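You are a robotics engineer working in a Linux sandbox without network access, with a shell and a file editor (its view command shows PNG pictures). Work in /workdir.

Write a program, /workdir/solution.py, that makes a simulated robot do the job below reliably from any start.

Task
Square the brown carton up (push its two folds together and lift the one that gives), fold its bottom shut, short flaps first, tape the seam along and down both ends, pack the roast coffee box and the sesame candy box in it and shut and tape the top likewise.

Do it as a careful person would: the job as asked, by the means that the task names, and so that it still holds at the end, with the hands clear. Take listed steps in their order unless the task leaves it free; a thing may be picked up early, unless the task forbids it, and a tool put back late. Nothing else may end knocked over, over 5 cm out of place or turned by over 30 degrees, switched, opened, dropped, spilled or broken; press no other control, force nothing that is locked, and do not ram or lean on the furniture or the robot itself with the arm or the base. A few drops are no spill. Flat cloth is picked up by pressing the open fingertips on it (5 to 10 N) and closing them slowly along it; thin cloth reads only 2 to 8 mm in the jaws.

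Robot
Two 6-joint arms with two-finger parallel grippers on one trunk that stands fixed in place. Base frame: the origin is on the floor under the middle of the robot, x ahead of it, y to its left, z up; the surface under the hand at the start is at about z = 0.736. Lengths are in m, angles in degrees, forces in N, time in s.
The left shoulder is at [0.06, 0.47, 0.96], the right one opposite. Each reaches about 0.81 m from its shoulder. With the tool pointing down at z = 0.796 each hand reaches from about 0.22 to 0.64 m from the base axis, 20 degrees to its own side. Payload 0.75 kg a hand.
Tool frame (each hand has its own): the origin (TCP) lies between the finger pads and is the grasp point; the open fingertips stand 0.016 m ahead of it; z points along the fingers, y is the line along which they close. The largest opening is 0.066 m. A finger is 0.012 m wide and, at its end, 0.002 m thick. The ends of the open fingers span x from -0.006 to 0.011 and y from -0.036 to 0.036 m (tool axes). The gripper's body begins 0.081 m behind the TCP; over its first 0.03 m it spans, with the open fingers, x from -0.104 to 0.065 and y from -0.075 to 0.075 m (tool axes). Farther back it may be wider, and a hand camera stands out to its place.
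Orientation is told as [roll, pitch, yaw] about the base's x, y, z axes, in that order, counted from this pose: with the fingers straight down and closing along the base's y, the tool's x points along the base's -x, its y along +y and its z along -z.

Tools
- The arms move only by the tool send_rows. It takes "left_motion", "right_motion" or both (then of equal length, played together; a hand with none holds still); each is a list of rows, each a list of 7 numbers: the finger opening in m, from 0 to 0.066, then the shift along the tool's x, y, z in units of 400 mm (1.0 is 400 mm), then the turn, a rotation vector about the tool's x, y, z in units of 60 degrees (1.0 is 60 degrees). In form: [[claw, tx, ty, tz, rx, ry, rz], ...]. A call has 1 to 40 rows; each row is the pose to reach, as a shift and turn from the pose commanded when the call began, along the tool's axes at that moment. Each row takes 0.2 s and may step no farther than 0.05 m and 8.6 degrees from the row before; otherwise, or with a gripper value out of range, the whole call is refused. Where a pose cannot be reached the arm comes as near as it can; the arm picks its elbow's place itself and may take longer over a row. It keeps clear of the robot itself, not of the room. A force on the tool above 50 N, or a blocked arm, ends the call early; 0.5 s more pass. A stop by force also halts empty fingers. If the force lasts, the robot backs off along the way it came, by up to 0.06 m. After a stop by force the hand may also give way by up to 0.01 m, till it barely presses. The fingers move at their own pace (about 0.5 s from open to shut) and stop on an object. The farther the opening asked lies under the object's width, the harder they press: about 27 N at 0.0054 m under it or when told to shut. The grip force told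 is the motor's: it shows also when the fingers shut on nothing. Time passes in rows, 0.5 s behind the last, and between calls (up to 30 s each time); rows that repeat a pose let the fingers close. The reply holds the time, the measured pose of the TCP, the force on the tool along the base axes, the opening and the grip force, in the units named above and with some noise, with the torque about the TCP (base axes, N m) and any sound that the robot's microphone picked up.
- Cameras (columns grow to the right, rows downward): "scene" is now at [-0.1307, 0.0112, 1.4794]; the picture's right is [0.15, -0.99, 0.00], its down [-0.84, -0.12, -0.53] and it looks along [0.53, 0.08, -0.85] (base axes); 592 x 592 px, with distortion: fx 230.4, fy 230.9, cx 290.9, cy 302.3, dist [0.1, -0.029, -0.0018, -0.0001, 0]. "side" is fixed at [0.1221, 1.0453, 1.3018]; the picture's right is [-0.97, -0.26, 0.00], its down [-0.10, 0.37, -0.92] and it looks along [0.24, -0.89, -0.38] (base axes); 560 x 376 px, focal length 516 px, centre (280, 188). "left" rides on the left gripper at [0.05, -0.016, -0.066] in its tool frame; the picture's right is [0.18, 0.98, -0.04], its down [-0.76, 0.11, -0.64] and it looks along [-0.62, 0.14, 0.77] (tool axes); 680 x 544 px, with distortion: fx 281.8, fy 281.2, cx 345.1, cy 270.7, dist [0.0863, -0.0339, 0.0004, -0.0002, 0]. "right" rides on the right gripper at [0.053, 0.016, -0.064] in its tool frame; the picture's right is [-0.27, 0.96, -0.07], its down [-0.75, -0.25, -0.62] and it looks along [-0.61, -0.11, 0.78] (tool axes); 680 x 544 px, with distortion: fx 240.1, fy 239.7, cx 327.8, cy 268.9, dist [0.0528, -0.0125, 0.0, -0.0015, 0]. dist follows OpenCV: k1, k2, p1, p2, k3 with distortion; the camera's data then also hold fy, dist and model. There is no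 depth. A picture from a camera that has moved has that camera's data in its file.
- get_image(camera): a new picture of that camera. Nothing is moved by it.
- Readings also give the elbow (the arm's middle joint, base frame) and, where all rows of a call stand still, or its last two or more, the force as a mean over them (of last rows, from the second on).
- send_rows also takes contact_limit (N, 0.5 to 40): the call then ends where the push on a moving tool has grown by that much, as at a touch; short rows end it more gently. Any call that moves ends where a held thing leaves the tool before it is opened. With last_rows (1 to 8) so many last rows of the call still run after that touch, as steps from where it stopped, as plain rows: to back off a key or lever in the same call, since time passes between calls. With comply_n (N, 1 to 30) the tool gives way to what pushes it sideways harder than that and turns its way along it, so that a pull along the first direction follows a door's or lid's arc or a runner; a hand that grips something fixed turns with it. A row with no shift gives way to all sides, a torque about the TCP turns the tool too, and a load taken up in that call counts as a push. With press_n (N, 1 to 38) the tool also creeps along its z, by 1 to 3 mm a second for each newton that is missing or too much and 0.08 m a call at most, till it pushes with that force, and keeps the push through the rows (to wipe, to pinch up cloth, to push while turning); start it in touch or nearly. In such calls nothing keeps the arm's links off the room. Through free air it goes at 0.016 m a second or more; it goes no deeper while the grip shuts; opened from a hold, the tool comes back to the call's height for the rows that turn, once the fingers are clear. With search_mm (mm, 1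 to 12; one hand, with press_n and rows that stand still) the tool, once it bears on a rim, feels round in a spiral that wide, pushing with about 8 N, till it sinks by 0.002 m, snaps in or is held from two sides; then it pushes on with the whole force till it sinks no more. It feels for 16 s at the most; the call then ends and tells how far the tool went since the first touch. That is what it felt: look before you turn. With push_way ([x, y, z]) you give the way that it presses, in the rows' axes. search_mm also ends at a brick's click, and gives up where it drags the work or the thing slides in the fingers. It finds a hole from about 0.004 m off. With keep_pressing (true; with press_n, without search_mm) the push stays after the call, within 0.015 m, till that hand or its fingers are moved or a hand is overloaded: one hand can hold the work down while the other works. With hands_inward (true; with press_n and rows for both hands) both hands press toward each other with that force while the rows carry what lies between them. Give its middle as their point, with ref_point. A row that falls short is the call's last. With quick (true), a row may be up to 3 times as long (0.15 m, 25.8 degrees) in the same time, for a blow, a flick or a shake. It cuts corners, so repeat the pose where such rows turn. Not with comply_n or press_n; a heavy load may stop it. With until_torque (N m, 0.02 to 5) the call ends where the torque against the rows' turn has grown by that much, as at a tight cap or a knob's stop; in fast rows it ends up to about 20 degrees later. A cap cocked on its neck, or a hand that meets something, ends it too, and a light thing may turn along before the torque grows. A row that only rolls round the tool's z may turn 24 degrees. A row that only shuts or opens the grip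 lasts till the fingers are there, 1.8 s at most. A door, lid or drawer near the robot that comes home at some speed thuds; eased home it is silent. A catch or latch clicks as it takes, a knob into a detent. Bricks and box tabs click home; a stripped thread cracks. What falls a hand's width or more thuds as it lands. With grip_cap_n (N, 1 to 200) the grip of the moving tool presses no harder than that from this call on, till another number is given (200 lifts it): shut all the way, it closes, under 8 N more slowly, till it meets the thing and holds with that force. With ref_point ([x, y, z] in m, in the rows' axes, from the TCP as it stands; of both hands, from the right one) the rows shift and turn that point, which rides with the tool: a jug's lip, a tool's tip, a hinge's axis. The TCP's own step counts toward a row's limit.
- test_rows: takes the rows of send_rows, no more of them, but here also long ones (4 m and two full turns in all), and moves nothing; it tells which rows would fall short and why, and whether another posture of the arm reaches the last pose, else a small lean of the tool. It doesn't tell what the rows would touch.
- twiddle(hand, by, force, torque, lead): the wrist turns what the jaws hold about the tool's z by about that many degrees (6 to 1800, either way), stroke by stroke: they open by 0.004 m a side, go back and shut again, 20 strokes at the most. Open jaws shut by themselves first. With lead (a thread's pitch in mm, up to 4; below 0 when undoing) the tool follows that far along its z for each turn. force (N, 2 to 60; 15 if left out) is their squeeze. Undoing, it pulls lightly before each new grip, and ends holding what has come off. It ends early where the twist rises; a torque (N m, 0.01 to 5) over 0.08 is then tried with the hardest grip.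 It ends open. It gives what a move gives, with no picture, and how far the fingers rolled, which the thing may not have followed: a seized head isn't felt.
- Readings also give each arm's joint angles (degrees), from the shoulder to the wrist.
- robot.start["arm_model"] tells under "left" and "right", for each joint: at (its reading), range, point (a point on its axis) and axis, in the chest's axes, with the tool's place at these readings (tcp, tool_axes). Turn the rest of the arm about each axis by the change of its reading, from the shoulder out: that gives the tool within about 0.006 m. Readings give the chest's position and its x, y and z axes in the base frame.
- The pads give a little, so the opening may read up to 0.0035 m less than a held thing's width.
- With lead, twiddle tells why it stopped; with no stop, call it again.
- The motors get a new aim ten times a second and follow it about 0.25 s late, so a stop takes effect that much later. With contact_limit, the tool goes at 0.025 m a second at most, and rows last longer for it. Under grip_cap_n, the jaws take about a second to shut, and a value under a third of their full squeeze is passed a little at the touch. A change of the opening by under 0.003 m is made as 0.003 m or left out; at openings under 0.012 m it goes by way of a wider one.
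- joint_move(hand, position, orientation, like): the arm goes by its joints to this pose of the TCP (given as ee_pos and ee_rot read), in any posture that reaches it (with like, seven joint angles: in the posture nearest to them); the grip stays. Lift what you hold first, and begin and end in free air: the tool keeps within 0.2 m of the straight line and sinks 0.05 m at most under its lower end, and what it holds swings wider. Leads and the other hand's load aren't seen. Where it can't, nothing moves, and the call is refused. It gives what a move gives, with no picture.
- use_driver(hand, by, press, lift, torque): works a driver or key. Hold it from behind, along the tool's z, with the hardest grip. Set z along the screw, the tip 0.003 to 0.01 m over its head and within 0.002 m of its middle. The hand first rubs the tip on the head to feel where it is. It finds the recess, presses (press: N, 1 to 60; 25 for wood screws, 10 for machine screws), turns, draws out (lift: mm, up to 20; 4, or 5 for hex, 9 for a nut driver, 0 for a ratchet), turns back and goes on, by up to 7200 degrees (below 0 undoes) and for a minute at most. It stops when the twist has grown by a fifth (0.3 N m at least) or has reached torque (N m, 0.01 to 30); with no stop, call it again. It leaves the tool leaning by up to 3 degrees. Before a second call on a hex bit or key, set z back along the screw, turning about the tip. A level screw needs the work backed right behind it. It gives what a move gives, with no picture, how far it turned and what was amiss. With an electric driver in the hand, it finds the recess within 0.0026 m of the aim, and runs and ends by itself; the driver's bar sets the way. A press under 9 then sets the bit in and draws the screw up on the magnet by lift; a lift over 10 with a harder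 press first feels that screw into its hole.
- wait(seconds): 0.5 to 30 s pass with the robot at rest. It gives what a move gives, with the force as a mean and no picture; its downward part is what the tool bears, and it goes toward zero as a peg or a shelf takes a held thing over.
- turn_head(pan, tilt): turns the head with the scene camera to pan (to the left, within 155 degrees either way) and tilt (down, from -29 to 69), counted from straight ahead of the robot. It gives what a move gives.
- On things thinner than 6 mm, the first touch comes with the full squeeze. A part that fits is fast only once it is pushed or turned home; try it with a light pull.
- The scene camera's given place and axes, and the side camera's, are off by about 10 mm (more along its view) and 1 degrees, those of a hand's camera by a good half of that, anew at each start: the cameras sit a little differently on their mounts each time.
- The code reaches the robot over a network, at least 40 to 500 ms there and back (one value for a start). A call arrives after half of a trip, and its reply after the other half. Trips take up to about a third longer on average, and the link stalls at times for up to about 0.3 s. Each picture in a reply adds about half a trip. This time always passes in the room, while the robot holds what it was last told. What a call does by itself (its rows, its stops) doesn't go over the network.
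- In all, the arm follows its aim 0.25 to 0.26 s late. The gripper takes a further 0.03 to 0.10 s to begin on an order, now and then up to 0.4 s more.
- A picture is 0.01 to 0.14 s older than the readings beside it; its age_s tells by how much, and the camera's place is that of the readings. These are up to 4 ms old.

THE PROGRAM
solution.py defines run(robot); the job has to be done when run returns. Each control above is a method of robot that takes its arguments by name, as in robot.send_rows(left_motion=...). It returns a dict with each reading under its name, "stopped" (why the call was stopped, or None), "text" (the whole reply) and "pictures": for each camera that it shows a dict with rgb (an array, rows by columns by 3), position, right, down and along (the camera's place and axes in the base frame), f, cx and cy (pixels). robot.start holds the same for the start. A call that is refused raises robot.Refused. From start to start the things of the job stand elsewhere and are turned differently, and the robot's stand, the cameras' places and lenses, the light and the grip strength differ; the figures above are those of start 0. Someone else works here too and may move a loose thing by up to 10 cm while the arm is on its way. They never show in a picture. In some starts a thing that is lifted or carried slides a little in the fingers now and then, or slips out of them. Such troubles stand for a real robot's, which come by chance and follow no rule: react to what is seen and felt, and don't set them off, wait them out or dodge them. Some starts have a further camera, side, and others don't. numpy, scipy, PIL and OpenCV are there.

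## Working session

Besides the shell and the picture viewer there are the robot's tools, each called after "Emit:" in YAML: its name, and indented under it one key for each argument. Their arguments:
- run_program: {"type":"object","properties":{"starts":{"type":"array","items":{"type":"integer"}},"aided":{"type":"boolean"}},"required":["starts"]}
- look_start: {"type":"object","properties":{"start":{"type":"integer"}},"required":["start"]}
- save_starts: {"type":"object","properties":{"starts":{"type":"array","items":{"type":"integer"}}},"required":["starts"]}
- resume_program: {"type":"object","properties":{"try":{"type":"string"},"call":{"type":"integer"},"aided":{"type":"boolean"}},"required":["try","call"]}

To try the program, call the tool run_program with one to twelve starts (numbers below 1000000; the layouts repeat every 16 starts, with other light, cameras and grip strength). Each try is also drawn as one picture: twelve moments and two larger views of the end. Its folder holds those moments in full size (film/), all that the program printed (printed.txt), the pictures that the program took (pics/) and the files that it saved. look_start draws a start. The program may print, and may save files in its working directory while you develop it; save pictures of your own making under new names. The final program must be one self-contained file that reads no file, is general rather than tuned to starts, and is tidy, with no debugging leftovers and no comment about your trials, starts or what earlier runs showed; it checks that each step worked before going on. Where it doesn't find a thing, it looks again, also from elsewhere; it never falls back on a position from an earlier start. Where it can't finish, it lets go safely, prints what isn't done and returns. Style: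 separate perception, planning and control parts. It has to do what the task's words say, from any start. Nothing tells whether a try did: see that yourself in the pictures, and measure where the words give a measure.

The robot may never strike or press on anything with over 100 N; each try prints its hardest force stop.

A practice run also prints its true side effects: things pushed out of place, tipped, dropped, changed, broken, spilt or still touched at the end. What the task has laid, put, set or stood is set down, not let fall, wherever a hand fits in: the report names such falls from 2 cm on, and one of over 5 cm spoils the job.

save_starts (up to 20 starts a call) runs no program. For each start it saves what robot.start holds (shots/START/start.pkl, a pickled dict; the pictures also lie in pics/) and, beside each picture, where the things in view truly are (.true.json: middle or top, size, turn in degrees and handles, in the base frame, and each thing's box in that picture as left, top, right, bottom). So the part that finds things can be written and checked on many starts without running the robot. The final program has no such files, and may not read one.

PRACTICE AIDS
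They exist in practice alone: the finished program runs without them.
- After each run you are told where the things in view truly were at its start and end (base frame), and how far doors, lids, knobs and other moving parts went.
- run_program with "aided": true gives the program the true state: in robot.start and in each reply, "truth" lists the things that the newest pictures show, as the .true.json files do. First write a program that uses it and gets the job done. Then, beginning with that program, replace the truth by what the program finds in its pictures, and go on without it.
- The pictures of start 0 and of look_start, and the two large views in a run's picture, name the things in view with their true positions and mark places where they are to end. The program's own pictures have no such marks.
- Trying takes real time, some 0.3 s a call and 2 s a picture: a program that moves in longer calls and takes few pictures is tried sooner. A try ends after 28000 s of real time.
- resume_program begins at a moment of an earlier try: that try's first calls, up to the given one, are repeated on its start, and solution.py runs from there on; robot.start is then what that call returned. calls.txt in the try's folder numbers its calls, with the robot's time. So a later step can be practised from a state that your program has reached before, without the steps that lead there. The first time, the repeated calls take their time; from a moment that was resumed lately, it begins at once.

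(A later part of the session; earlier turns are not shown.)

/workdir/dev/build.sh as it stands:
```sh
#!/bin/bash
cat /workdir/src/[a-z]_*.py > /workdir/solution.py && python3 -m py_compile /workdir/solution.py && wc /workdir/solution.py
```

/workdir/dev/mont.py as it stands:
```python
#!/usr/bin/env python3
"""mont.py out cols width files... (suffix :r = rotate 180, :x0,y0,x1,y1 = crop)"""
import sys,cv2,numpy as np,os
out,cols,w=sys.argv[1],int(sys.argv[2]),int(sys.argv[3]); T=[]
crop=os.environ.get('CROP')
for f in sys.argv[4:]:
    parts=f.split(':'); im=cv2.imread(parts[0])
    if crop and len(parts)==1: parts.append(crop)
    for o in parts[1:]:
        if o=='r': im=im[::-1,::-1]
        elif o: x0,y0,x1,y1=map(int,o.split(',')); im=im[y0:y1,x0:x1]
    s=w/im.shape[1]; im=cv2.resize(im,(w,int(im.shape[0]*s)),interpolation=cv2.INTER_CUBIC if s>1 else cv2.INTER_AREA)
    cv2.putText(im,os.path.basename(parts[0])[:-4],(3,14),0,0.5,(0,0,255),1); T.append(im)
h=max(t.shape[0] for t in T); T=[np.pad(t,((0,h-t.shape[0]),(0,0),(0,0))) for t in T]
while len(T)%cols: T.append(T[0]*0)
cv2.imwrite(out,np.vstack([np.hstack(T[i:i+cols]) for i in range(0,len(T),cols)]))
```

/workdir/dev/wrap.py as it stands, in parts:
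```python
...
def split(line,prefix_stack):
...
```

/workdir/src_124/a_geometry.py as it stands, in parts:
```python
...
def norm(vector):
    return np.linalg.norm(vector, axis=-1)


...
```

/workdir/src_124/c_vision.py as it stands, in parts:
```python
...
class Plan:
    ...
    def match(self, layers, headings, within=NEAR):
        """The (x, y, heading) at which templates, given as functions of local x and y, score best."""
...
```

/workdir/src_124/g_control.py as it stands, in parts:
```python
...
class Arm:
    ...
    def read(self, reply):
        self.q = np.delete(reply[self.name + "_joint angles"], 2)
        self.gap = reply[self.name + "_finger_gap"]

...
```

View /tmp/m.png

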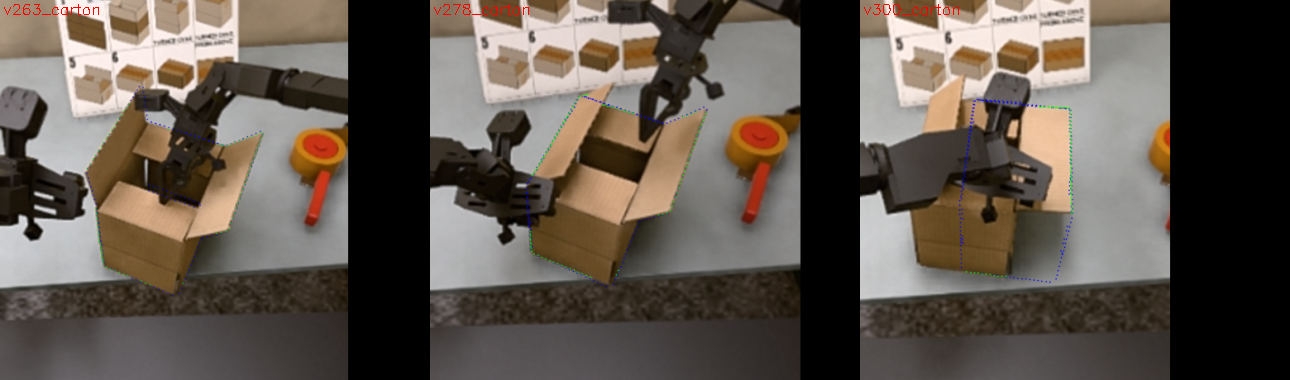

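```bash
cd /workdir/dev; cat > foldstat.py <<'E'
import glob,re,sys,numpy as np
R=[];S=[]
for f in sorted(glob.glob('/workdir/runs/*/log.txt')):
    if int(f[14:17])<int(sys.argv[1]): continue
    L=open(f).read().split('\n'); prev=None
    for i,l in enumerate(L):
        m=re.match(r'(\d+) see_carton \[([^\]]*)\] \[([^\]]*)\] h(\S+) .* c(\d+) \[([^\]]*)\].*sup \[([^\]]*)\]',l)
        if not m: continue
        p=np.array(m[3].split(),float); h=float(m[4]); sup=max(map(float,m[7].split(',')))
        if m[6].split()==['90']*4: S.append((sup,f[14:-8],m[1],m[2][:16]))
        elif m[2].startswith('fold_long_flaps') and prev is not None:
            a=np.radians(prev[1]); M=np.array([[np.cos(a),np.sin(a)],[-np.sin(a),np.cos(a)]])
            def at(k):
                q=re.search(r'l \[([^\]]*)\] lag\[([^\]]*)\]',L[i-k]); t=np.array(q[1].split(),float); return np.r_[M@(t[:2]-prev[0][:2]*1e3),t[2]-prev[0][2]*1e3].round().astype(int),q[2]
            try: R.append((np.linalg.norm(p-prev[0])*1e3,f[14:-8],m[1],(M@(p-prev[0])[:2]*1e3).round(),round(h-prev[1]),'grip',at(11)[0],'58',at(10)[0],'end',at(4)[0],'press',*at(1),m[6]))
            except Exception as e: pass
        prev=p,h
print(len(R),np.median([r[6] for r in R],0),np.median([r[8] for r in R],0),np.median([r[10] for r in R],0),np.std([r[10] for r in R],0),np.median([r[12] for r in R],0))
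for r in sorted(R,key=lambda r:-r[0])[:8]: print(*r[1:])
print(); 
for r in sorted(R,key=lambda r:r[10][0])[:6]: print(*r[1:])
print();
for r in sorted(R,key=lambda r:r[12][2])[:4]: print(*r[1:])
print(len(S),[s for s in sorted(S)[:16]])
E
python3 foldstat.py 88; grep -n "good" -B3 -A6 ../src/c_vision.py | sed -n 1,30p
```

```text
121 [-98.  89. 117.] [-97.  21.  89.] [-101.    6.   75.] [1.36075328 1.609089   1.12080255] [-87.  28.  69.]
125_start259 278 [34. -8.] -1 grip [-98  86 118] 58 [-96  22  89] end [-102    5   75] press [-100   45   24]  10 -18  46  90  88 -45  96
102_start84 297 [11.  7.] 0 grip [-99  88 117] 58 [-96  24  90] end [-102    6   75] press [-85  32  69] 2 0 0  90  86 -46  93
110_start94 592 [11.  2.] 0 grip [-98  90 116] 58 [-97  22  88] end [-103    2   76] press [-87  27  70] 5 3 0  90  90 -45  87
123_start94 337 [9. 6.] 0 grip [-97  90 117] 58 [-97  20  88] end [-102    5   73] press [-86  31  69] 3 0 0  90  91 -46  92
094_start67 533 [11.  1.] 0 grip [-99  89 116] 58 [-97  23  88] end [-103    2   76] press [-87  25  72]  6  4 -3  90  90 -45  88
115_start232 401 [10.  2.] -1 grip [-97  89 120] 58 [-97  20  90] end [-102    5   75] press [-85  31  70] 2 0 0  90  86 -46  94
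102_start84 569 [10.  2.] 0 grip [-100   91  116] 58 [-96  24  88] end [-100    6   76] press [-87  29  70]  5  1 -1  90  90 -45  88
110_start82 330 [7. 6.] 0 grip [-99  88 116] 58 [-97  19  90] end [-99   9  73] press [-84  32  68]  2 -1  1  90  89 -44  96

092_start55 592 [0. 0.] -1 grip [-99  90 116] 58 [-98  21  88] end [-104    4   73] press [-94  20  67] 14  6  3  90  90 -44  89
102_start79 256 [2. 5.] 0 grip [-97  89 118] 58 [-95  21  90] end [-104    4   75] press [-90  24  69] 10  4  0  90  91 -45  92
102_start80 280 [6. 3.] 2 grip [-99  90 115] 58 [-98  21  89] end [-104    4   73] press [-87  29  68] 6 2 1  90  90 -44  93
088_start46 252 [2. 1.] 0 grip [-99  88 118] 58 [-98  19  89] end [-103    6   74] press [-91  24  69] 11  4  1  90  88 -43  95
094_start62 253 [ 3. -1.] 1 grip [-98  88 117] 58 [-96  21  90] end [-103    6   73] press [-88  27  68] 6 3 1  90  87 -47  93
094_start67 533 [11.  1.] 0 grip [-99  89 116] 58 [-97  23  88] end [-103    2   76] press [-87  25  72]  6  4 -3  90  90 -45  88

125_start259 278 [34. -8.] -1 grip [-98  86 118] 58 [-96  22  89] end [-102    5   75] press [-100   45   24]  10 -18  46  90  88 -45  96
092_start55 287 [3. 4.] 0 grip [-98  85 121] 58 [-98  18  89] end [-101    7   72] press [-90  26  66] 8 2 4  90  88 -44  95
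115_start231 347 [3. 4.] 0 grip [-99  89 118] 58 [-98  20  88] end [-101    6   73] press [-92  24  66] 12  4  3  90  88 -43  95
092_start55 592 [0. 0.] -1 grip [-99  90 116] 58 [-98  21  88] end [-104    4   73] press [-94  20  67] 14  6  3  90  90 -44  89
602 [(0.51, '125_start259', '394', 'bring_gun:661<ta'), (0.52, '125_start259', '300', 'fold_long_flaps:'), (0.52, '125_start259', '322', 'bring_gun:661<ta'), (0.52, '125_start259', '346', 'bring_gun:661<ta'), (0.64, '125_start259', '306', 'hold_seam:772<ta'), (0.66, '122_start90', '301', 'fold_long_flaps:'), (0.7, '121_start90', '298', 'fold_long_flaps:'), (0.75, '102_start78', '346', 'check_seal:763<t'), (0.75, '110_start90', '293', 'fold_long_flaps:'), (0.75, '110_start90', '307', 'bring_gun:650<ta'), (0.76, '094_start62', '617', 'check_seal:713<t'), (0.77, '102_start84', '659', 'check_seal:763<t'), (0.77, '110_start87', '768', '<genexpr>:786<ch'), (0.78, '092_start58', '278', 'fold_long_flaps:'), (0.78, '102_start74', '345', 'check_seal:763<t'), (0.78, '110_start94', '415', '<genexpr>:786<ch')]
135-        offset = steps[best] + 0.25 * ((after - before) / np.maximum(2 * peak - before - after, 1e-6)).clip(-2, 2)
136-        found = pixels + offset[:, None] * normals
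137-        in_view = sample(self.hidden, pixels + 2.5 * normals, outside=1.0) < 0.3
138:        good = possible[rows, best] & (peak > 0.014) & (np.abs(offset) < reach)
139-        for out in (2.0, 3.5):
140:            good &= sample(self.hidden, found + out * normals, outside=1.0) < 0.3
141:        return Edges(marks[good], normals[good], found[good], int((in_view | good).sum()))
142-
143-
144-def marked_points(solids, marks):
145-    vertices = np.vstack(solids)
146-    share = marks[:, 2:]
147-    return vertices[marks[:, 0].astype(int)] * (1 - share) + vertices[marks[:, 1].astype(int)] * share
--
165-    points: int
166-
167-    @property
168:    def good(self):
169-        return self.support > 0.5 and self.points >= 12
170-
171-
172-def soften(misfit, scale):
173-    """Residuals whose squares grow only slowly for outliers."""
174-    return np.sign(misfit) * np.sqrt(np.log1p((misfit / scale) ** 2))
--
286-        best = max(readings, key=lambda reading: slot_darkness(scene, placed(reading.values)))
287-    else:
288-        best = max(readings, key=lambda reading: cos(reading.values[3] - heading(last)))
289:    return placed(best.values) if best.good else None
290-
```

```bash
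cd /workdir; dev/mk.sh "resume='125_start259/square',last='fold',watch=['fold_long_flaps:56','fold_long_flaps:570']"; sed -n 1,200p src/g_control.py
```

```text
# ----------------------------------------------------------------------------
# Control: the soft joints are led ahead by what their load and friction take
# ----------------------------------------------------------------------------

@dataclass
class Move:
    arm: "Arm"
    poses: list
    grip: float
    push: np.ndarray


@dataclass
class Cargo:
    """What a hand carries, in its tool frame: its bulk, its upper side, its weight, and where it presses."""

    spheres: np.ndarray
    top: tuple = (0, 0, 0)
    weight: float = 0.0
    middle: tuple = (0, 0, 0)
    nose: tuple = (0, 0, 0)


class Arm:
    """What an arm reads, where it is meant to be, and what it has been told so as to get there."""

    GIVE = np.array([0.9, 0.3, 0.3, 1.1, 0.5, 4.0])
    SAG = np.array([0.75, 0.165, 0.2, 0.8, 0.35, 2.5])
    FRICTION = np.array([0.25, 0.06, 0.28, 0.15, 0.1, 0.37])
    LOAD_FRICTION = np.array([0.1, 0.107, 0.11, 0.15, 0.05, 0.0])
    NOTHING = Cargo(np.zeros((0, 4)))
    EMPTY_GAP = 0.0012

    def __init__(self, name, start):
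        self.name = name
        self.told = self.model = Kinematics(name, start)
        self.cargo = self.NOTHING
        self.read(start)
        self.grip = min(self.gap, OPEN)
        self.stay()

    def read(self, reply):
        self.q = np.delete(reply[self.name + "_joint angles"], 2)
        self.gap = reply[self.name + "_finger_gap"]

    def stopped(self):
        """After a stop the robot orders about what holds the arm where it is; later rows count from there."""
        order = self.q - self.SAG * self.told.weight_torques(self.q)
        self.sent, self.adrift = self.told.tool(order), True
        return order

    def stay(self):
        self.aim_q, self.order_q = self.q, self.stopped()
        self.push, self.bias, self.way = np.zeros(3), np.zeros(6), np.zeros(6)

    @property
    def pose(self):
        return self.model.tool(self.q)

    @property
    def aim(self):
        return self.model.tool(self.aim_q)

    @property
    def lag(self):
        return (self.aim - self.pose)[:3, 3]

    @property
    def holds(self):
        return self.grip == 0 and self.gap > self.EMPTY_GAP

    def spheres(self, q):
        links = self.model.links(q)
        carried = np.c_[apply(links[4], self.cargo.spheres[:, :3]), self.cargo.spheres[:, 3]]
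        return np.r_[arm_spheres(links, self.grip), carried]

    def to(self, *poses, grip=None, push=None):
        """A move through these poses; the opening and the force to push with stay unless given."""
        return Move(self, list(poses) or [self.aim], self.grip if grip is None else grip,
                    self.push if push is None else push * np.ones(3))

    def lead(self, q, push):
        """Sets the joint angles to order so that the arm comes to rest at q, pushing."""
        jacobian = self.told.jacobian(q)
        self.way = np.clip(self.way + (q - self.aim_q + self.SAG * ((push - self.push) @ jacobian[:3])) / 0.15, -1, 1)
        axes, weight = self.told.tool(q)[:3, :3], -self.cargo.weight * Z
        torque = np.cross(axes @ self.cargo.middle, weight) - np.cross(axes @ self.cargo.nose, push)
        load = self.told.weight_torques(q) + np.r_[weight - push, torque] @ jacobian
        self.aim_q, self.push = q, push
        self.order_q = q - self.SAG * load + (self.FRICTION + self.LOAD_FRICTION * abs(load)) * self.way + self.bias

    def force_of(self, bias):
        return np.linalg.lstsq(self.told.jacobian(self.q)[:3].T, bias / self.GIVE, rcond=None)[0]

    def insist(self, most):
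        """Leads further by what the joints fell short, up to so many newtons."""
        bias = self.bias + 0.8 * (self.aim_q - self.q)
        self.bias = bias * min(1, most / (norm(self.force_of(bias)) + 1e-9))

    def ease(self, keep_force=False):
        self.push = self.push + keep_force * self.force_of(self.bias)
        self.bias = np.zeros(6)


class Rig:
    """Both arms and the cameras."""

    MOST_ROWS = 40

    def __init__(self, robot):
        self.robot = robot
        self.left, self.right = self.arms = [Arm(name, robot.start) for name in HANDS]
        self.heard = ""

    def other(self, arm):
        return self.right if arm is self.left else self.left

    def call(self, name, **arguments):
        reply = getattr(self.robot, name)(**arguments)
        self.heard += " " + str(reply.get("heard") or "")
        if "left_ee_pos" in reply:
            for arm in self.arms:
                arm.read(reply)
        return reply

    def halt(self, reason, moving):
        """After a stop the arms that moved stay where they are, and the other one takes up its hold again."""
        for arm in self.arms:
            if arm in moving or arm.name + " hand" in reason:
                arm.stay()
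        if self.send(self.resumed({})):
            for arm in self.arms:
                arm.stay()
        raise Stopped(reason)

    def listen(self):
        """What has been heard since the last time of asking."""
        heard, self.heard = self.heard, ""
        return heard

    def picture(self, camera):
        return self.call("get_image", camera=camera)["pictures"][camera]

    def wait(self, seconds):
        self.call("wait", seconds=seconds)

    def anchor(self, arm):
        """Gives the arm its order anew as an absolute one, so that later rows count from a known pose."""
        tool = arm.told.tool(arm.order_q)
        with suppress(self.robot.Refused):
            reply = self.call("joint_move", hand=arm.name, position=tool[:3, 3].tolist(),
                              orientation=told_angles(tool).tolist(), like=np.insert(arm.order_q, 2, 0).tolist())
            arm.sent, arm.adrift = tool, False
            if reply["stopped"]:
                self.halt(reply["stopped"], [arm])

    def send(self, orders, **options):
        """Sends each arm its list of (pose, opening), and tells why the robot stopped, if it did."""
        motions = {}
        for arm, rows in orders.items():
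            steps = [(inverse(arm.sent) @ tool, grip) for tool, grip in rows]
            motions[arm.name + "_motion"] = [
                np.r_[grip, step[:3, 3] / 0.4, rotation_between(np.eye(4), step) / 60].tolist() for step, grip in steps]
        try:
            reply = self.call("send_rows", **motions, **options)
        except self.robot.Refused as refusal:
            for arm in orders:
                arm.aim_q = arm.order_q = arm.q
            raise Stopped(str(refusal)) from refusal
        for arm, rows in orders.items():
            arm.sent, arm.grip = rows[-1]
        if "out of reach" in reply["text"] and not reply["stopped"]:
            for arm in orders:
                arm.stay()
            raise FellShort("a pose was out of reach")
        return reply["stopped"]

    def perform(self, orders, **options):
        """Sends lists of any length. A stop because open or empty fingers came off something is passed over."""
        while any(orders.values()):
            holding = [arm for arm, rows in orders.items() if arm.holds and rows[-1][1] == 0]
            stop = self.send({arm: rows[:self.MOST_ROWS] for arm, rows in orders.items()}, **options)
            parted = re.search(r"row (\d+).*held thing left", stop or "")
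            if not stop:
                orders = {arm: rows[self.MOST_ROWS:] for arm, rows in orders.items()}
            elif parted and all(self.other(arm).name + " hand" in stop for arm in holding):
                orders, options = self.resumed({arm: rows[int(parted[1]) - 1:] for arm, rows in orders.items()}), {}
            else:
                self.halt(stop, orders)

    def resumed(self, orders):
        """What is left of stopped orders, with a lead-in from where both hands have come to rest."""
        orders = {arm: orders.get(arm) or [(arm.sent, arm.grip)] for arm in self.arms}
        for arm in self.arms:
            arm.stopped()
        count = max(steps_between(arm.sent, rows[0][0], 0.03, 6) for arm, rows in orders.items())
        return {arm: [(blend(arm.sent, rows[0][0], step / count), rows[0][1]) for step in range(1, count)]
                + padded(rows, max(map(len, orders.values()))) for arm, rows in orders.items()}
```

Emit:
resume_program:
  try: "125_start259"
  call: 207
  aided: true

```text
start 259: the program ran to its end; ended at 542 s after 104 calls; force stops 0; side effects: gift carton back bottom is still touched; gift carton front bottom is still touched; picture: runs/126_start259/film.png
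truly, at the start (base frame, m): brown carton middle [0.497, 0.006, 0.736], turned -99.0 degrees; roast coffee box middle [0.394, 0.18, 0.766], turned 160.0 degrees; brown carton inside top [0.453, 0.013, 0.813], turned -99.0 degrees; sesame candy box middle [0.571, 0.158, 0.755], turned 174.0 degrees; brown carton back bottom flap middle [0.386, -0.128, 0.745], turned to 0.0 degrees (shut 90.0, open 0.0); brown carton right bottom flap middle [0.384, -0.163, 0.739], turned to -0.0 degrees (shut 90.0, open 0.0); brown carton front bottom flap middle [0.41, 0.02, 0.736], turned to 0.0 degrees (shut 90.0, open 0.0); brown carton back wall middle [0.473, -0.142, 0.745], turned to 178.0 degrees (shut 90.0, open 0.0); brown carton left bottom flap middle [0.419, 0.054, 0.742], turned to 0.0 degrees (shut 90.0, open 0.0); brown carton right wall middle [0.468, -0.177, 0.739], turned to 2.0 degrees (shut 90.0, open 0.0); brown carton left wall middle [0.503, 0.041, 0.742], turned to 2.0 degrees (shut 90.0, open 0.0); brown carton back top flap middle [0.561, -0.156, 0.745], turned to 0.0 degrees (shut 90.0, open 0.0); brown carton right top flap middle [0.552, -0.19, 0.739], turned to -0.0 degrees (shut 90.0, open 0.0); brown carton front top flap middle [0.585, -0.008, 0.736], turned to 0.0 degrees (shut 90.0, open 0.0); brown carton left top flap middle [0.587, 0.027, 0.742], turned to 0.0 degrees (shut 90.0, open 0.0)
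truly, at the end (base frame, m): brown carton middle [0.374, -0.138, 0.861], turned -23.0 degrees; roast coffee box middle [0.54, 0.415, 0.766], turned 173.0 degrees; brown carton inside top [0.403, -0.067, 0.905], turned -23.0 degrees; sesame candy box middle [0.363, 0.505, 0.755], turned -173.0 degrees; brown carton left bottom flap middle [0.338, -0.041, 0.907], turned to 90.0 degrees (shut 90.0, open 0.0); brown carton front bottom flap middle [0.388, -0.102, 0.911], turned to 90.3 degrees (shut 90.0, open 0.0); brown carton left wall middle [0.303, -0.025, 0.861], turned to 87.5 degrees (shut 90.0, open 0.0); brown carton back bottom flap middle [0.424, -0.034, 0.911], turned to 90.3 degrees (shut 90.0, open 0.0); brown carton back wall middle [0.439, 0.002, 0.861], turned to 92.5 degrees (shut 90.0, open 0.0); brown carton right bottom flap middle [0.475, -0.095, 0.907], turned to 90.0 degrees (shut 90.0, open 0.0); brown carton left top flap middle [0.303, -0.025, 0.776], turned to 0.0 degrees (shut 90.0, open 0.0); brown carton front top flap middle [0.374, -0.137, 0.772], turned to 1.6 degrees (shut 90.0, open 0.0); brown carton back top flap middle [0.438, 0.001, 0.772], turned to 1.1 degrees (shut 90.0, open 0.0); brown carton right wall middle [0.509, -0.111, 0.861], turned to 87.5 degrees (shut 90.0, open 0.0); brown carton right top flap middle [0.509, -0.111, 0.776], turned to -0.0 degrees (shut 90.0, open 0.0); red tape gun middle [0.549, -0.414, 0.763], turned -26.0 degrees
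truly, parts that move: brown carton back bottom flap turns from 90 (shut) to 0 (open) degrees: 0 at the start, -22.2 to 90.5 on the way, 90.3 at the end; brown carton right bottom flap turns from 90 (shut) to 0 (open) degrees: -0 at the start, -1.2 to 105.3 on the way, 90 at the end; brown carton front bottom flap turns from 90 (shut) to 0 (open) degrees: 0 at the start, -83 to 90.3 on the way, 90.3 at the end; brown carton back wall turns from 90 (shut) to 0 (open) degrees: 178 at the start, 45 to 178 on the way, 92.5 at the end; brown carton left bottom flap turns from 90 (shut) to 0 (open) degrees: 0 at the start, -4.9 to 107.2 on the way, 90 at the end; brown carton right wall turns from 90 (shut) to 0 (open) degrees: 2 at the start, 2 to 135 on the way, 87.5 at the end; brown carton left wall turns from 90 (shut) to 0 (open) degrees: 2 at the start, 2 to 135 on the way, 87.5 at the end; brown carton back top flap turns from 90 (shut) to 0 (open) degrees: 0 at the start, -0.3 to 3.1 on the way, 1.1 at the end
resumed dq [np.float64(0.0), np.float64(0.0)]
reached fold 311 542.2
```

```bash
cd /workdir; awk '/fold_long_flaps:56[3-9]|fold_long_flaps:570/{print; getline; print}' runs/126_start259/log.txt | sed 's/<fold:59[0-9]//; s/fold_long_flaps/fl/g' | cut -c1-130; cat > solution.py <<'E'
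def run(robot):
    for c in ('scene','left','right','side'):
        try: robot.get_image(camera=c)
        except Exception as e: print(e)
    raise SystemError('probe only')
E
```

```text
  269 484s [fl:563] l [323  -4 946] lag[ -6  -2 -11] F[ 0 -4  3] g15.0/3N
      (array([ 374, -130,  855]), -22.0, 90) bbf=51 btf=0 bw=92 fbf=-48 ftf=1 lbf=95 ltf=0 lw=88 rbf=95 rtf=-0 rw=88 
  271 486s [fl:563] l [319 -12 939] lag[-5  0 -9] F[ 4 -3  7] g24.9/1N
      (array([ 374, -130,  855]), -22.0, 90) bbf=64 btf=0 bw=92 fbf=-48 ftf=1 lbf=95 ltf=0 lw=88 rbf=95 rtf=-0 rw=88 
  273 488s [fl:563] l [317 -15 927] lag[-4 -2 -3] F[ 4 -4  4] g30.3/2N
      (array([ 374, -130,  855]), -22.0, 90) bbf=83 btf=0 bw=92 fbf=-48 ftf=1 lbf=95 ltf=0 lw=88 rbf=95 rtf=-0 rw=88 
  275 490s [fl:563] l [308 -18 929] lag[ 6  5 -8] F[ 0 -3  8] g29.4/0N
      (array([ 374, -130,  855]), -22.0, 90) bbf=90 btf=0 bw=92 fbf=-48 ftf=1 lbf=95 ltf=0 lw=88 rbf=95 rtf=-0 rw=88 
  277 492s [fl:563] l [311 -15 932] lag[ 5  4 -9] F[-2 -1  8] g29.1/0N
      (array([ 374, -130,  855]), -22.0, 90) bbf=90 btf=0 bw=92 fbf=-48 ftf=1 lbf=95 ltf=0 lw=88 rbf=95 rtf=-0 rw=88 
  279 494s [fl:565] l [311 -15 931] lag[ 4  4 -9] F[-2  0 10] g28.5/0N
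      (array([ 375, -130,  855]), -22.0, 90) bbf=90 btf=1 bw=92 fbf=-48 ftf=0 lbf=95 ltf=0 lw=88 rbf=95 rtf=-0 rw=88 
  281 497s [fl:568] r [ 386 -136 1009] lag[0 2 2] F[ 0  1 -3] g39.9/0N
      (array([ 375, -130,  855]), -22.0, 90) bbf=90 btf=1 bw=92 fbf=-48 ftf=0 lbf=90 ltf=0 lw=88 rbf=90 rtf=-0 rw=88 
  283 500s [fl:569] l [335   1 927] lag[ 4  2 -2] F[-4  3  5] g0.0/17N
      (array([ 380, -130,  855]), -22.0, 90) bbf=90 btf=2 bw=92 fbf=-48 ftf=0 lbf=90 ltf=0 lw=88 rbf=90 rtf=-0 rw=88 
  285 502s [fl:570] l [336   2 926] lag[ 3  2 -1] F[-1 -2 26] g0.0/17N
      (array([ 380, -130,  855]), -22.0, 90) bbf=90 btf=3 bw=92 fbf=-48 ftf=-0 lbf=90 ltf=0 lw=88 rbf=90 rtf=-0 rw=88 
```

Emit:
resume_program:
  try: "125_start259"
  call: 274
  aided: true

```text
start 259: the program crashed; ended at 495 s after 4 calls; force stops 0; side effects: gift carton back bottom is still touched; picture: runs/127_start259/film.png
truly, at the start (base frame, m): brown carton middle [0.497, 0.006, 0.736], turned -99.0 degrees; roast coffee box middle [0.394, 0.18, 0.766], turned 160.0 degrees; brown carton inside top [0.453, 0.013, 0.813], turned -99.0 degrees; sesame candy box middle [0.571, 0.158, 0.755], turned 174.0 degrees; brown carton back bottom flap middle [0.386, -0.128, 0.745], turned to 0.0 degrees (shut 90.0, open 0.0); brown carton right bottom flap middle [0.384, -0.163, 0.739], turned to -0.0 degrees (shut 90.0, open 0.0); brown carton front bottom flap middle [0.41, 0.02, 0.736], turned to 0.0 degrees (shut 90.0, open 0.0); brown carton back wall middle [0.473, -0.142, 0.745], turned to 178.0 degrees (shut 90.0, open 0.0); brown carton left bottom flap middle [0.419, 0.054, 0.742], turned to 0.0 degrees (shut 90.0, open 0.0); brown carton right wall middle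 [0.468, -0.177, 0.739], turned to 2.0 degrees (shut 90.0, open 0.0); brown carton left wall middle [0.503, 0.041, 0.742], turned to 2.0 degrees (shut 90.0, open 0.0); brown carton back top flap middle [0.561, -0.156, 0.745], turned to 0.0 degrees (shut 90.0, open 0.0); brown carton right top flap middle [0.552, -0.19, 0.739], turned to -0.0 degrees (shut 90.0, open 0.0); brown carton front top flap middle [0.585, -0.008, 0.736], turned to 0.0 degrees (shut 90.0, open 0.0); brown carton left top flap middle [0.587, 0.027, 0.742], turned to 0.0 degrees (shut 90.0, open 0.0)
truly, at the end (base frame, m): brown carton middle [0.372, -0.14, 0.861], turned -23.0 degrees; roast coffee box middle [0.54, 0.415, 0.766], turned 173.0 degrees; brown carton inside top [0.402, -0.069, 0.905], turned -23.0 degrees; sesame candy box middle [0.363, 0.505, 0.755], turned -173.0 degrees; brown carton left bottom flap middle [0.337, -0.043, 0.907], turned to 90.0 degrees (shut 90.0, open 0.0); brown carton left wall middle [0.302, -0.026, 0.861], turned to 87.4 degrees (shut 90.0, open 0.0); brown carton front bottom flap middle [0.361, -0.166, 0.937], turned to -47.4 degrees (shut 90.0, open 0.0); brown carton back bottom flap middle [0.423, -0.036, 0.911], turned to 90.3 degrees (shut 90.0, open 0.0); brown carton right bottom flap middle [0.473, -0.098, 0.907], turned to 90.0 degrees (shut 90.0, open 0.0); brown carton back wall middle [0.438, -0.001, 0.861], turned to 92.6 degrees (shut 90.0, open 0.0); brown carton left top flap middle [0.302, -0.026, 0.776], turned to -0.0 degrees (shut 90.0, open 0.0); brown carton right wall middle [0.508, -0.114, 0.861], turned to 87.4 degrees (shut 90.0, open 0.0); brown carton back top flap middle [0.438, -0.001, 0.772], turned to -0.1 degrees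 (shut 90.0, open 0.0); brown carton front top flap middle [0.372, -0.139, 0.772], turned to 0.7 degrees (shut 90.0, open 0.0); brown carton right top flap middle [0.508, -0.114, 0.776], turned to -0.0 degrees (shut 90.0, open 0.0); red tape gun middle [0.549, -0.414, 0.763], turned -26.0 degrees
truly, parts that move: brown carton back bottom flap turns from 90 (shut) to 0 (open) degrees: 0 at the start, -22.3 to 90.4 on the way, 90.3 at the end; brown carton right bottom flap turns from 90 (shut) to 0 (open) degrees: -0 at the start, -1.5 to 105.1 on the way, 90 at the end; brown carton front bottom flap turns from 90 (shut) to 0 (open) degrees: 0 at the start, -82.8 to 0.1 on the way, -47.4 at the end; brown carton back wall turns from 90 (shut) to 0 (open) degrees: 178 at the start, 88.5 to 178 on the way, 92.6 at the end; brown carton left bottom flap turns from 90 (shut) to 0 (open) degrees: 0 at the start, -0.9 to 104.8 on the way, 90 at the end; brown carton right wall turns from 90 (shut) to 0 (open) degrees: 2 at the start, 2 to 91.4 on the way, 87.4 at the end; brown carton left wall turns from 90 (shut) to 0 (open) degrees: 2 at the start, 2 to 91.4 on the way, 87.4 at the end; brown carton back top flap turns from 90 (shut) to 0 (open) degrees: 0 at the start, -0.5 to 2.1 on the way, -0.1 at the end
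Traceback (most recent call last):
  File "solution.py", line 5, in run
    raise SystemError('probe only')
SystemError: probe only
```

```bash
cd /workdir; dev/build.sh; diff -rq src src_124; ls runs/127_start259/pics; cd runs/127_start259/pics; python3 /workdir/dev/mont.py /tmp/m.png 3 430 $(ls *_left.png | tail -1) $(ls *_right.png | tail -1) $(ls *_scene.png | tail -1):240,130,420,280
```

```text
  2824  15543 134899 /workdir/solution.py
318_scene.json
318_scene.png
319_left.json
319_left.png
320_right.json
320_right.png
321_side.json
321_side.png
```

View /tmp/m.png

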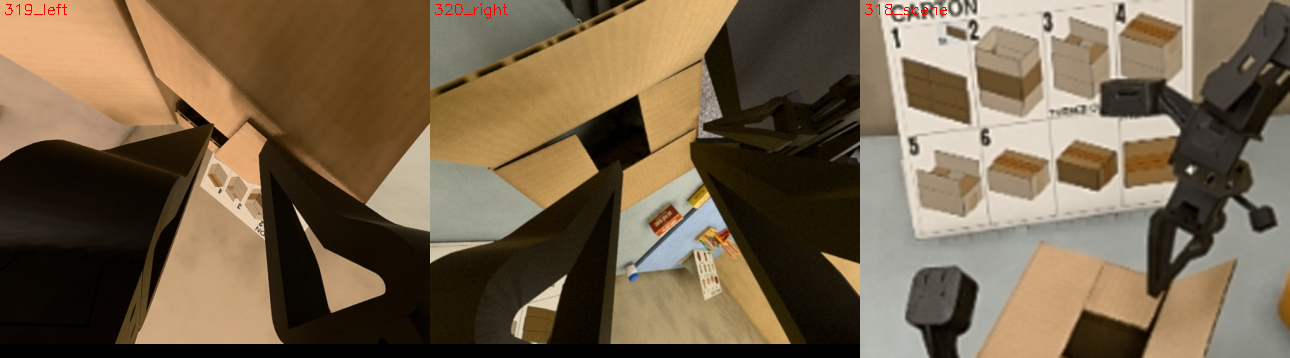

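```bash
cd /workdir; sed -n 200,288p src/g_control.py; for s in 250 252 259; do echo == $s; for r in 124 125; do awk '{printf "%s", ($NF=="get_image")?"i":($NF=="joint_move")?"J":($NF=="wait")?"w":"."}' runs/${r}_start$s/calls.txt | python3 -c "
import sys,re
s=sys.stdin.read(); print(re.sub(r'\.+',lambda m:f' {len(m[0])} ',s[60:]).replace('wi','i'))"; done; done
```

```text
                + padded(rows, max(map(len, orders.values()))) for arm, rows in orders.items()}

    def play(self, tracks, **options):
        """Leads each arm through its list of (joint angles, opening, push), all of one length."""
        orders = {arm: [] for arm in tracks}
        for points in zip(*tracks.values()):
            starts = [arm.order_q for arm in tracks]
            for arm, (q, _, push) in zip(tracks, points):
                arm.lead(q, push)
            count = max(rows_between(arm.told, start, arm.order_q) for arm, start in zip(tracks, starts))
            for arm, start, (_, grip, _) in zip(tracks, starts, points):
                orders[arm] += [(arm.told.tool(q), grip) for q in np.linspace(start, arm.order_q, count + 1)[1:]]
        self.perform(orders, **options)

    def move(self, *moves, speed=0.1, turn=25, hold=0, **options):
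        """Takes the hands together along straight lines; hold adds rows at the end, for the fingers."""
        legs = max(len(move.poses) for move in moves)
        ways = [padded([move.arm.aim] + move.poses, legs + 1) for move in moves]
        counts = [max(steps_between(way[leg], way[leg + 1], speed * ROW_TIME, turn * ROW_TIME) for way in ways)
                  for leg in range(legs)]
        ramp = max(1, *(int(norm(move.push - move.arm.push) / 3) for move in moves))
        tracks = {}
        for move, way in zip(moves, ways):
            arm = move.arm
            path = follow(arm.model, arm.aim_q, way, counts)
            if path is None:
                raise Failure(f"the {arm.name} hand cannot reach {way[-1][:3, 3].round(2)}")
            tracks[arm] = [(q, move.grip, arm.push + (move.push - arm.push) * min(1, row / ramp))
                           for row, q in enumerate(padded(path, max(len(path), ramp) + hold), 1)]
        self.play(tracks, **options)

    def steer(self, *moves, most=8, again=0, speed=0.05):
        """Like move, but makes up after each pose for what the hands were pushed aside."""
        legs = max(len(move.poses) for move in moves) + again
        for leg in range(legs):
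            self.move(*(replace(move, poses=[padded(move.poses, legs)[leg]]) for move in moves), speed=speed)
            for move in moves:
                move.arm.insist(most)

    def reach_down(self, arm, tool):
        """Takes open fingers round a thing, feeling whether they come down on it."""
        for short in (0.012, 0):
            self.move(arm.to(backed(tool, short)), speed=0.05, contact_limit=35)
            if norm(arm.lag) > 0.009:
                raise Stopped("the fingers came down on something")

    def hoist(self, arm, height):
        """Lifts a load; an arm that is stretched too far to bear it draws it nearer first."""
        homeward = shift(*0.03 * unit((arm.model.shoulder - arm.aim[:3, 3]) * (1, 1, 0)))
        self.move(arm.to(raised(arm.aim, 0.025)), speed=0.05)
        for _ in range(4):
            if arm.lag[2] > 0.009:
                self.move(arm.to(homeward @ arm.aim), speed=0.05)
        self.move(arm.to(raised(arm.aim, height - 0.025)), speed=0.05)

    def swing(self, arm, path, grip=None):
        """Takes one arm through a list of joint angles, with a pause at each so that it cuts no corner."""
        self.play({arm: [(q, arm.grip if grip is None else grip, np.zeros(3)) for q in np.repeat(path, 2, axis=0)]})
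        if arm.adrift:
            self.anchor(arm)


class Sight:
    """Takes pictures and turns them into views, with the cameras where the calibration puts them."""

    def __init__(self, rig):
        self.rig, self.scene_camera = rig, None
        self.whites = {name: [] for name in ("scene", *HANDS)}

    def shot(self, arm=None):
        name = arm.name if arm else "scene"
        picture = self.rig.picture(name)
        camera, q = told_camera(picture), None
        if arm:
            q = arm.told.nearest(camera @ inverse(arm.told.mount), arm.q)
            q = arm.q if q is None else q
            camera = arm.model.camera(q)
        elif self.scene_camera is not None:
            camera = self.scene_camera
        whites = self.whites[name]
        view = View(picture, camera, np.median(whites, axis=0) if len(whites) > 2 else None)
        whites.append(view.white)
        view.hide(np.vstack([arm_spheres(each.model.links(each.q), each.gap) for each in self.rig.arms]))
        return name, q, view

    def look(self, *arms):
        """Views from the head and from these hands."""
        self.rig.wait(0.5)
        return [self.shot(arm)[2] for arm in (None, *arms)]
== 250
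ii 2 i 1 ii 16 i 1 ii 8 i 1 ii 16 i 2 i 15 i 2 ii 2 ii 2 iii 12 i 8 i 4 i 2 iii 4 w 3 i 2 iii 4 w 4 i 1 ii 32 ii 13 i 20 ii 1 ii 5 i 1 ii 40 iii 1 iii 1 i 3 i 2 i 7 i 2 iii 4 w 4 ii 1 ii 10 i 11 i 1 ii 1 ii 10 i 11 i 1 i 2 iii 6 i 1 ii 32 ii 13 i 20 ii 1 ii 5 i 1 ii 39 iii 1 iii 3 i
ii 2 wi 1 ii 16 wi 1 ii 16 wi 2 i 15 iw 2 ii 2 wii 2 iii 13 iw 8 i 4 iw 2 iii 4 w 3 iw 2 iii 4 w 4 i 1 ii 32 ii 13 i 20 iwi 1 ii 5 i 1 ii 39 iii 1 iii 1 wi 3 i 2 i 7 iw 2 iii 4 w 4 iwi 1 ii 10 i 11 i 1 iwi 1 ii 10 i 11 i 1 iw 2 iii 6 i 1 ii 32 ii 13 i 20 iwi 1 ii 5 i 1 ii 39 iii 1 iii 1 w 2 iw
== 252
ii 2 i 1 ii 16 i 1 ii 16 i 2 i 15 i 2 i 15 i 2 i 13 J 1 Ji 3 Ji 15 i 5 i 1 i 1 i 1 i 1 i 1 i 1 i 1 i 1 i 2 i 1 i 1 i 1 i 1 i 1 i 1 i 1 i 1 iii 2 ii 2 iii 13 i 8 i 4 i 2 iii 4 w 3 i 2 iii 4 w 4 i 1 ii 32 ii 13 i 20 ii 1 ii 5 i 1 ii 38 iii 1 iii 1 i 3 i 2 i 7 i 2 iii 4 w 4 ii 2 i 1 ii 10 i 11 i 1 ii 1 ii 10 i 11 i 1 i 2 iii 6 i 1 ii 32 ii 13 i 20 ii 1 ii 5 i 1 ii 42 iii 1 iii 3 i
ii 2 wi 1 ii 16 wi 1 ii 16 wi 2 i 15 i 2 i 15 i 2 i 15 iw 5 i 1 i 1 i 1 i 1 i 1 i 1 i 1 i 1 i 2 i 1 i 1 i 1 i 1 i 1 i 1 i 1 i 1 iii 2 wii 2 iii 12 iw 8 i 4 iw 2 iii 4 w 3 iw 2 iii 4 w 4 i 1 ii 33 Jii 13 i 1 J 19 iwi 1 ii 5 i 1 ii 41 iii 1 iii 1 wi 3 i 2 i 7 iw 2 iii 4 w 4 iwi 2 i 1 ii 10 i 11 i 1 iwi 1 ii 10 i 11 i 1 iw 2 iii 6 i 1 ii 32 ii 13 i 20 iwi 1 ii 5 i 1 ii 41 iii 1 iii 1 w 2 iw
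== 259
ii 2 i 1 ii 8 i 1 ii 16 i 1 ii 16 i 2 i 15 i 2 ii 2 ii 2 iii 12 i 8 i 4 i 2 iii 4 w 3 i 2 iii 4 w 4 i 1 ii 32 ii 13 i 20 ii 1 ii 5 i 1 ii 41 i 2 iii 1 iii 1 i 3 i 2 i 7 i 2 iii 4 w 4 ii 1 ii 10 i 11 i 1 ii 1 ii 10 i 11 i 1 i 2 iii 6 i 1 ii 32 ii 13 i 20 ii 1 ii 5 i 1 ii 41 i 2 iii 1 iii 3 i
ii 2 wi 1 ii 16 wi 1 ii 16 wi 2 J 1 i 15 iw 2 ii 2 wii 2 iii 12 iw 8 i 4 iw 2 iii 4 w 3 iw 2 iii 4 w 4 i 1 ii 32 ii 13 i 20 iw 3 i 3 i 1 ii 5 i 9 ii 1 ii 5 i 9 ii 1 ii 5 i 9 ii 1 ii 5 i
```

```bash
cd /workdir; awk '$1>=150 && $1<=174' runs/125_start252/log.txt | sed 's/<lay_out:346//' | cut -c1-150; grep -h "take_box:258" runs/125_start25[09]/log.txt | cut -c1-130; grep -h "force" runs/*/printed.txt runs/*/log.txt | grep -o "limit at [0-9]* N" | sort | uniq -c
```

```text
  150 263s [slide_flat:333] l [354  52 770] lag[ 2 -2  3] F[ 3  0 -4] g0.0/26N | r [ 484 -183  771] lag[ 2 -9 -1] F[-3 -7  2] g0.0/25N
  151 265s [slide_flat:333] l [304  78 770] lag[ 1 -3  2] F[ 1  1 -4] g0.0/26N | r [ 470 -132  772] lag[ 6 -7 -2] F[-3 -9  1] g0.0/25N
  152 266s [slide_flat:333] l [286  63 771] lag[ 2 -5  1] F[ 0 -1 -6] g0.0/26N | r [ 489 -114  772] lag[ 6 -8 -2] F[-3 -9  2] g0.0/25N
  153 267s [slide_flat:336] l [286  64 764] lag[ 1 -6  3] F[-4  5  3] g0.0/25N | r [ 490 -111  769] lag[  4 -11  -5] F[ 2 -6  1] g0.0/25N
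  154 268s [slide_flat:337] l [276  69 766] lag[ 0 -1  0] F[ 3 -4 -4] g0.0/26N | r [ 506 -127  767] lag[-1 -5 -3] F[-9 -5  2] g0.0/25N
  155 269s [slide_flat:338] l [276  68 817] lag[0 0 0] F[ 0  1 -3] g0.0/26N | r [ 507 -128  822] lag[-1 -4 -8] F[ 3  3 -2] g0.0/25N
157 see_flat [lay_out:344] [0.436 0.032 0.741] -131.1 err [ 2 -1  0] 0.1 sup [0.98, 0.91] 0.2s
  158 275s [swing:132<travel:139<slide_flat:322] l [552 105 833] lag[-4 -1 -1] F[-9  4  0] g0.0/26N
  159 281s [swing:132<travel:139<slide_flat:322] r [ 283 -204  834] lag[ 2 -1 -2] F[ 4  2 -2] g0.0/25N
161 see_flat [slide_flat:323] [0.436 0.031 0.741] -131.3 err [ 2 -1  0] -0.1 sup [0.99, 0.9] 0.2s
  162 284s [slide_flat:326] l [550 109 785] lag[2 0 0] F[-8  5  1] g0.0/26N | r [ 279 -213  786] lag[2 2 0] F[0 1 2] g0.0/25N
  163 286s [slide_flat:326] l [556 109 772] lag[-4  0 -2] F[-4  2  3] g0.0/25N | r [ 279 -213  770] lag[2 2 0] F[-2 -2  2] g0.0/25N
  164 286s [slide_flat:326] l [555 109 766] lag[-4 -1 -2] F[-1  0  2] g0.0/26N | r [ 284 -209  763] lag[-3 -1  0] F[-3 -1  3] g0.0/25N
  165 287s [slide_flat:326] l [547 106 760] lag[ 2 -1  2] F[ 4 -1  2] g0.0/26N | r [ 285 -208  762] lag[-1  1  0] F[-2 -1  3] g0.0/25N
  166 288s [slide_flat:326] l [547 106 760] lag[-1 -4  1] F[ 8 -2  0] g0.0/26N | r [ 286 -203  762] lag[ 0 -1 -1] F[-2 -2  2] g0.0/26N
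  167 289s [slide_flat:326] l [540  95 760] lag[4 5 0] F[ 6 -5 -4] g0.0/26N | r [ 286 -203  761] lag[3 2 0] F[-6 -7 10] g0.0/26N
  168 290s [slide_flat:327] l [541  94 764] lag[ 0  3 -3] F[ 9 -5 -4] g0.0/26N | r [ 287 -203  761] lag[5 5 0] F[-19 -24  33] g0.0/26N
  169 292s [slide_flat:331] l [542  93 766] lag[ 1  5 -5] F[2 9 0] g0.0/26N | r [ 292 -200  762] lag[-2  1 -1] F[-6 -8  0] g0.0/25N
  170 293s [slide_flat:333] l [539  94 773] lag[ 3  3 -2] F[ 6  4 -3] g0.0/26N | r [ 292 -201  771] lag[-1  1  0] F[-1 -4 -3] g0.0/25N
  171 295s [slide_flat:333] l [519 115 775] lag[ 0  4 -3] F[11  3 -3] g0.0/26N | r [ 325 -217  770] lag[ 0 -2  2] F[-6 -7  2] g0.0/25N
  172 296s [slide_flat:333] l [489 133 773] lag[ 2  3 -2] F[ 9  3 -4] g0.0/26N | r [ 361 -230  770] lag[ 0 -1  2] F[-5 -6  2] g0.0/25N
  173 298s [slide_flat:333] l [458 148 772] lag[1 3 0] F[ 5  4 -4] g0.0/26N | r [ 398 -232  770] lag[-1 -1  2] F[-7 -7  2] g0.0/25N
  174 299s [slide_flat:336] l [458 149 764] lag[2 2 2] F[2 7 2] g0.0/26N | r [ 400 -232  766] lag[-3 -2  0] F[-2 -7  2] g0.0/24N
  75 153s [take_box:258<set_aside:297<make_room:223] l [461 202 804] lag[0 0 1] F[ 0 -1  2] g66.0/0N
  76 155s [take_box:258<set_aside:297<make_room:223] l [463 205 793] lag[ 0 -1  1] F[ 1 -1  2] g66.0/0N
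  98 196s [take_box:258<set_aside:297<make_room:223] l [339 195 785] lag[ 1 -2  1] F[-1  1  2] g66.0/0N
  99 197s [take_box:258<set_aside:297<make_room:223] l [340 192 775] lag[ 0 -1  0] F[-3  2  2] g66.0/0N
  417 845s [take_box:258<pack:870] l [358 511 805] lag[0 1 0] F[ 0 -1  2] g66.0/0N
  418 846s [take_box:258<pack:870] l [359 511 792] lag[1 1 1] F[ 0 -2  2] g66.0/0N
  452 910s [take_box:258<pack:870] l [355 359 784] lag[4 0 2] F[-2  1  2] g66.0/0N
  453 911s [take_box:258<pack:870] l [360 358 774] lag[0 1 0] F[-2  2  2] g66.0/0N
  75 143s [take_box:258<set_aside:297<make_room:223] l [574 164 775] lag[-1  0  0] F[-6  2  2] g66.0/0N
  76 145s [take_box:258<set_aside:297<make_room:223] l [576 163 765] lag[-1  0 -1] F[-7  4  2] g66.0/0N
  98 180s [take_box:258<set_aside:297<make_room:223] l [396 183 796] lag[0 1 0] F[-4  3  1] g65.7/0N
  99 181s [take_box:258<set_aside:297<make_room:223] l [399 183 784] lag[-1 -1  1] F[-2  2  2] g65.7/0N
      9 limit at 50 N
      1 limit at 52 N
      3 limit at 54 N
      2 limit at 55 N
      4 limit at 57 N
      6 limit at 58 N
      2 limit at 63 N
      6 limit at 65 N
      2 limit at 78 N
      2 limit at 90 N
```

```bash
cd /workdir; grep "limit at" runs/*/printed.txt | sed 's/the force on the tool passed its//; s/(the readings.*//; s#/printed.txt##; s#runs/##' | cut -c1-170; sed -n '/^def at_edge/,/^def /p' src/f_poses.py; sed -n '/^def edge_stance/,/^def sliding_plan/p' src/f_poses.py; cat > dev/forces.py <<'E'
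import glob,re,sys,numpy as np,collections
D=collections.defaultdict(list)
for f in sorted(glob.glob('/workdir/runs/*/log.txt')):
    if int(f[14:17])<int(sys.argv[1]): continue
    for l in open(f):
        m=re.match(r'  (\d+) \d+s \[(\w+)',l)
        if not m: continue
        for a in re.finditer(r'([lr]) \[([^\]]*)\] lag\[([^\]]*)\] F\[([^\]]*)\]',l): D[m[2]].append((int(np.linalg.norm(np.array(a[4].split(),float))),f[14:-8],m[1],a[1],a[2],a[4]))
for k,v in D.items():
    v.sort(reverse=True)
    if v[0][0]>30: print(k,len(v),[x[0] for x in v[:10]]); [print('    ',*x) for x in v[:4] if x[0]>38]
E
python3 dev/forces.py 102
```

```text
018_start1:  ! 36 {'stopped': 'stopped in row 5 (right hand):  limit at 54 N 
042_start1:  ! 226 {'stopped': 'stopped in row 12 (left hand):  limit at 50 N 
042_start1:  ! 228 {'stopped': 'stopped in row 17 (left hand):  limit at 50 N 
075_start8:STOP 124 slide_flat:231<lay_out:243<open_up:249 left_joint angles: [44.3, 48.4, 0.0, 79.0, -149.7, -42.6, 8.5] right_joint angles: [11.3, 20.5, 0.0, 144.9, 83.
075_start8:FAIL open Stopped('stopped in row 9 (right hand):  limit at 65 N 
075_start9:STOP 88 take_box:176<set_aside:207<make_room:154 left_joint angles: [46.3, 23.3, 0.0, 116.2, 18.7, 45.0, -118.2] right_joint angles: [-14.9, -14.9, 0.0, 94.5, 
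075_start9:FAIL room Stopped('stopped in row 3 (left hand):  limit at 57 N 
081_start25:cal 60, places 67, room1 87, room 107, STOP 144 slide_flat:271<lay_out:282<open_up:288 stopped in row 7 (left hand):  limit at 55 N 
081_start4:candy 485, STOP 564 fold_long_flaps:466<fold:476 stopped in row 4 (left hand):  limit at 54 N 
081_start5:cal 60, places 80, room1 100, room 120, STOP 131 slide_flat:271<lay_out:282<open_up:288 stopped in row 3 (right hand):  limit at 65 N 
081_start5:STOP 151 slide_flat:271<lay_out:282<open_up:288 stopped in row 3 (right hand):  limit at 63 N 
081_start5:STOP 171 slide_flat:271<lay_out:282<open_up:288 stopped in row 3 (right hand):  limit at 58 N 
081_start5:FAIL open Stopped('stopped in row 3 (right hand):  limit at 58 N 
081_start8:cal 60, places 80, room1 100, room 120, STOP 131 slide_flat:271<lay_out:282<open_up:288 stopped in row 6 (right hand):  limit at 90 N 
081_start8:STOP 151 slide_flat:271<lay_out:282<open_up:288 stopped in row 9 (right hand):  limit at 78 N 
092_start55:STOP 515 fold_short_flaps:456<fold:506 stopped in row 2 (left hand):  limit at 58 N 
102_start76:STOP 191 squeeze_folds:338<open_up:364 stopped in row 1 (right hand):  limit at 50 N 
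119_start237:Trying again, because stopped in row 1 (right hand):  limit at 50 N 
121_start94:STOP 370  left_mean force: [-0.09, 1.08, 27.91] right_mean force: [-4.65, -1.18, -3.76] heard: thud stopped in row 2 (left hand):  limit at 50 N 
121_start94:test:  stopped in row 2 (left hand):  limit at 50 N 
124_start252:Trying again, because stopped in row 1 (right hand):  limit at 52 N 
def at_edge(edge, way, along, outward, out=0.0):
    """Shut fingertips beside an edge, just over the bench; the hand leans so far along the edge and away from it."""
    return leaning(edge, (0, out + 0.003, 0.001 + 0.007 * sin(along)), way * along, outward, x=way * X)


def at_left_fold(base, out=0.0, height=0.003, lean=44):
def edge_stance(model, room, things, edges):
    """The best stance, as (merit, the arguments of at_edge), in which a hand can go along with an edge."""
    best = (-np.inf, None)
    for stance in product((1, -1), (0, 20, 38), (25, 42, 5, -12)):
        merit = -0.05 * abs(stance[2] - 25) - 0.03 * stance[1]
        tools = [at_edge(edge, *stance, out=0.008) for edge in edges]
        path = merit > best[0] and best_path(model, [raised(tools[0], 0.07), *tools, raised(tools[-1], 0.05)], PARKED)
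        if path and all(q[2] > 25 and abs(q[4]) > 12 and model.margin(q) > 6 for q in path):
            spheres = np.array([arm_spheres(model.links(q), 0.0) for q in path])
            fingers, rest = (part.reshape(-1, 4) for part in np.split(spheres, [FINGER_SPHERES], axis=1))
            gap = min(room.clearances(rest, things).min(), Plan.at(room.clear, fingers).min(),
                      Plan.at(room.inside, edges[0][:3, 3])[0] - 0.01,
                      (cuboid_distances(fingers[:, :3], things) - fingers[:, 3]).min())
            best = max(best, (merit + 400 * min(gap - 0.008, 0), stance), key=lambda pair: pair[0])
    return best


def flat_way(start, way, turn):
    """The flat carton's poses as it is shifted and turned about its middle."""
    return [shift(*way * min(1, 1.5 * share)) @ flat_middle(start) @ turn_z(turn * share) @ shift(-WIDTH / 2)
            for share in np.linspace(0, 1, 4)]


def sliding_plan(models, room, things, start, goal):
slide_flat 1884 [46, 45, 34, 30, 26, 22, 21, 21, 21, 21]
     46 110_start92 162 r  286 -211  761 -19 -26  34
     45 125_start252 168 r  287 -203  761 -19 -24  33
fold_long_flaps 2088 [36, 30, 30, 30, 30, 30, 29, 29, 29, 29]
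pack 168 [36, 35, 31, 31, 19, 17, 13, 13, 12, 12]
drag_gun 1019 [45, 43, 41, 38, 19, 13, 13, 13, 13, 13]
     45 121_start88 804 r  480 -263  835  6 16 42
     43 121_start88 802 r  538 -199  852 -12  -8  41
     41 121_start88 801 r  538 -198  852 -14  -9  38
```

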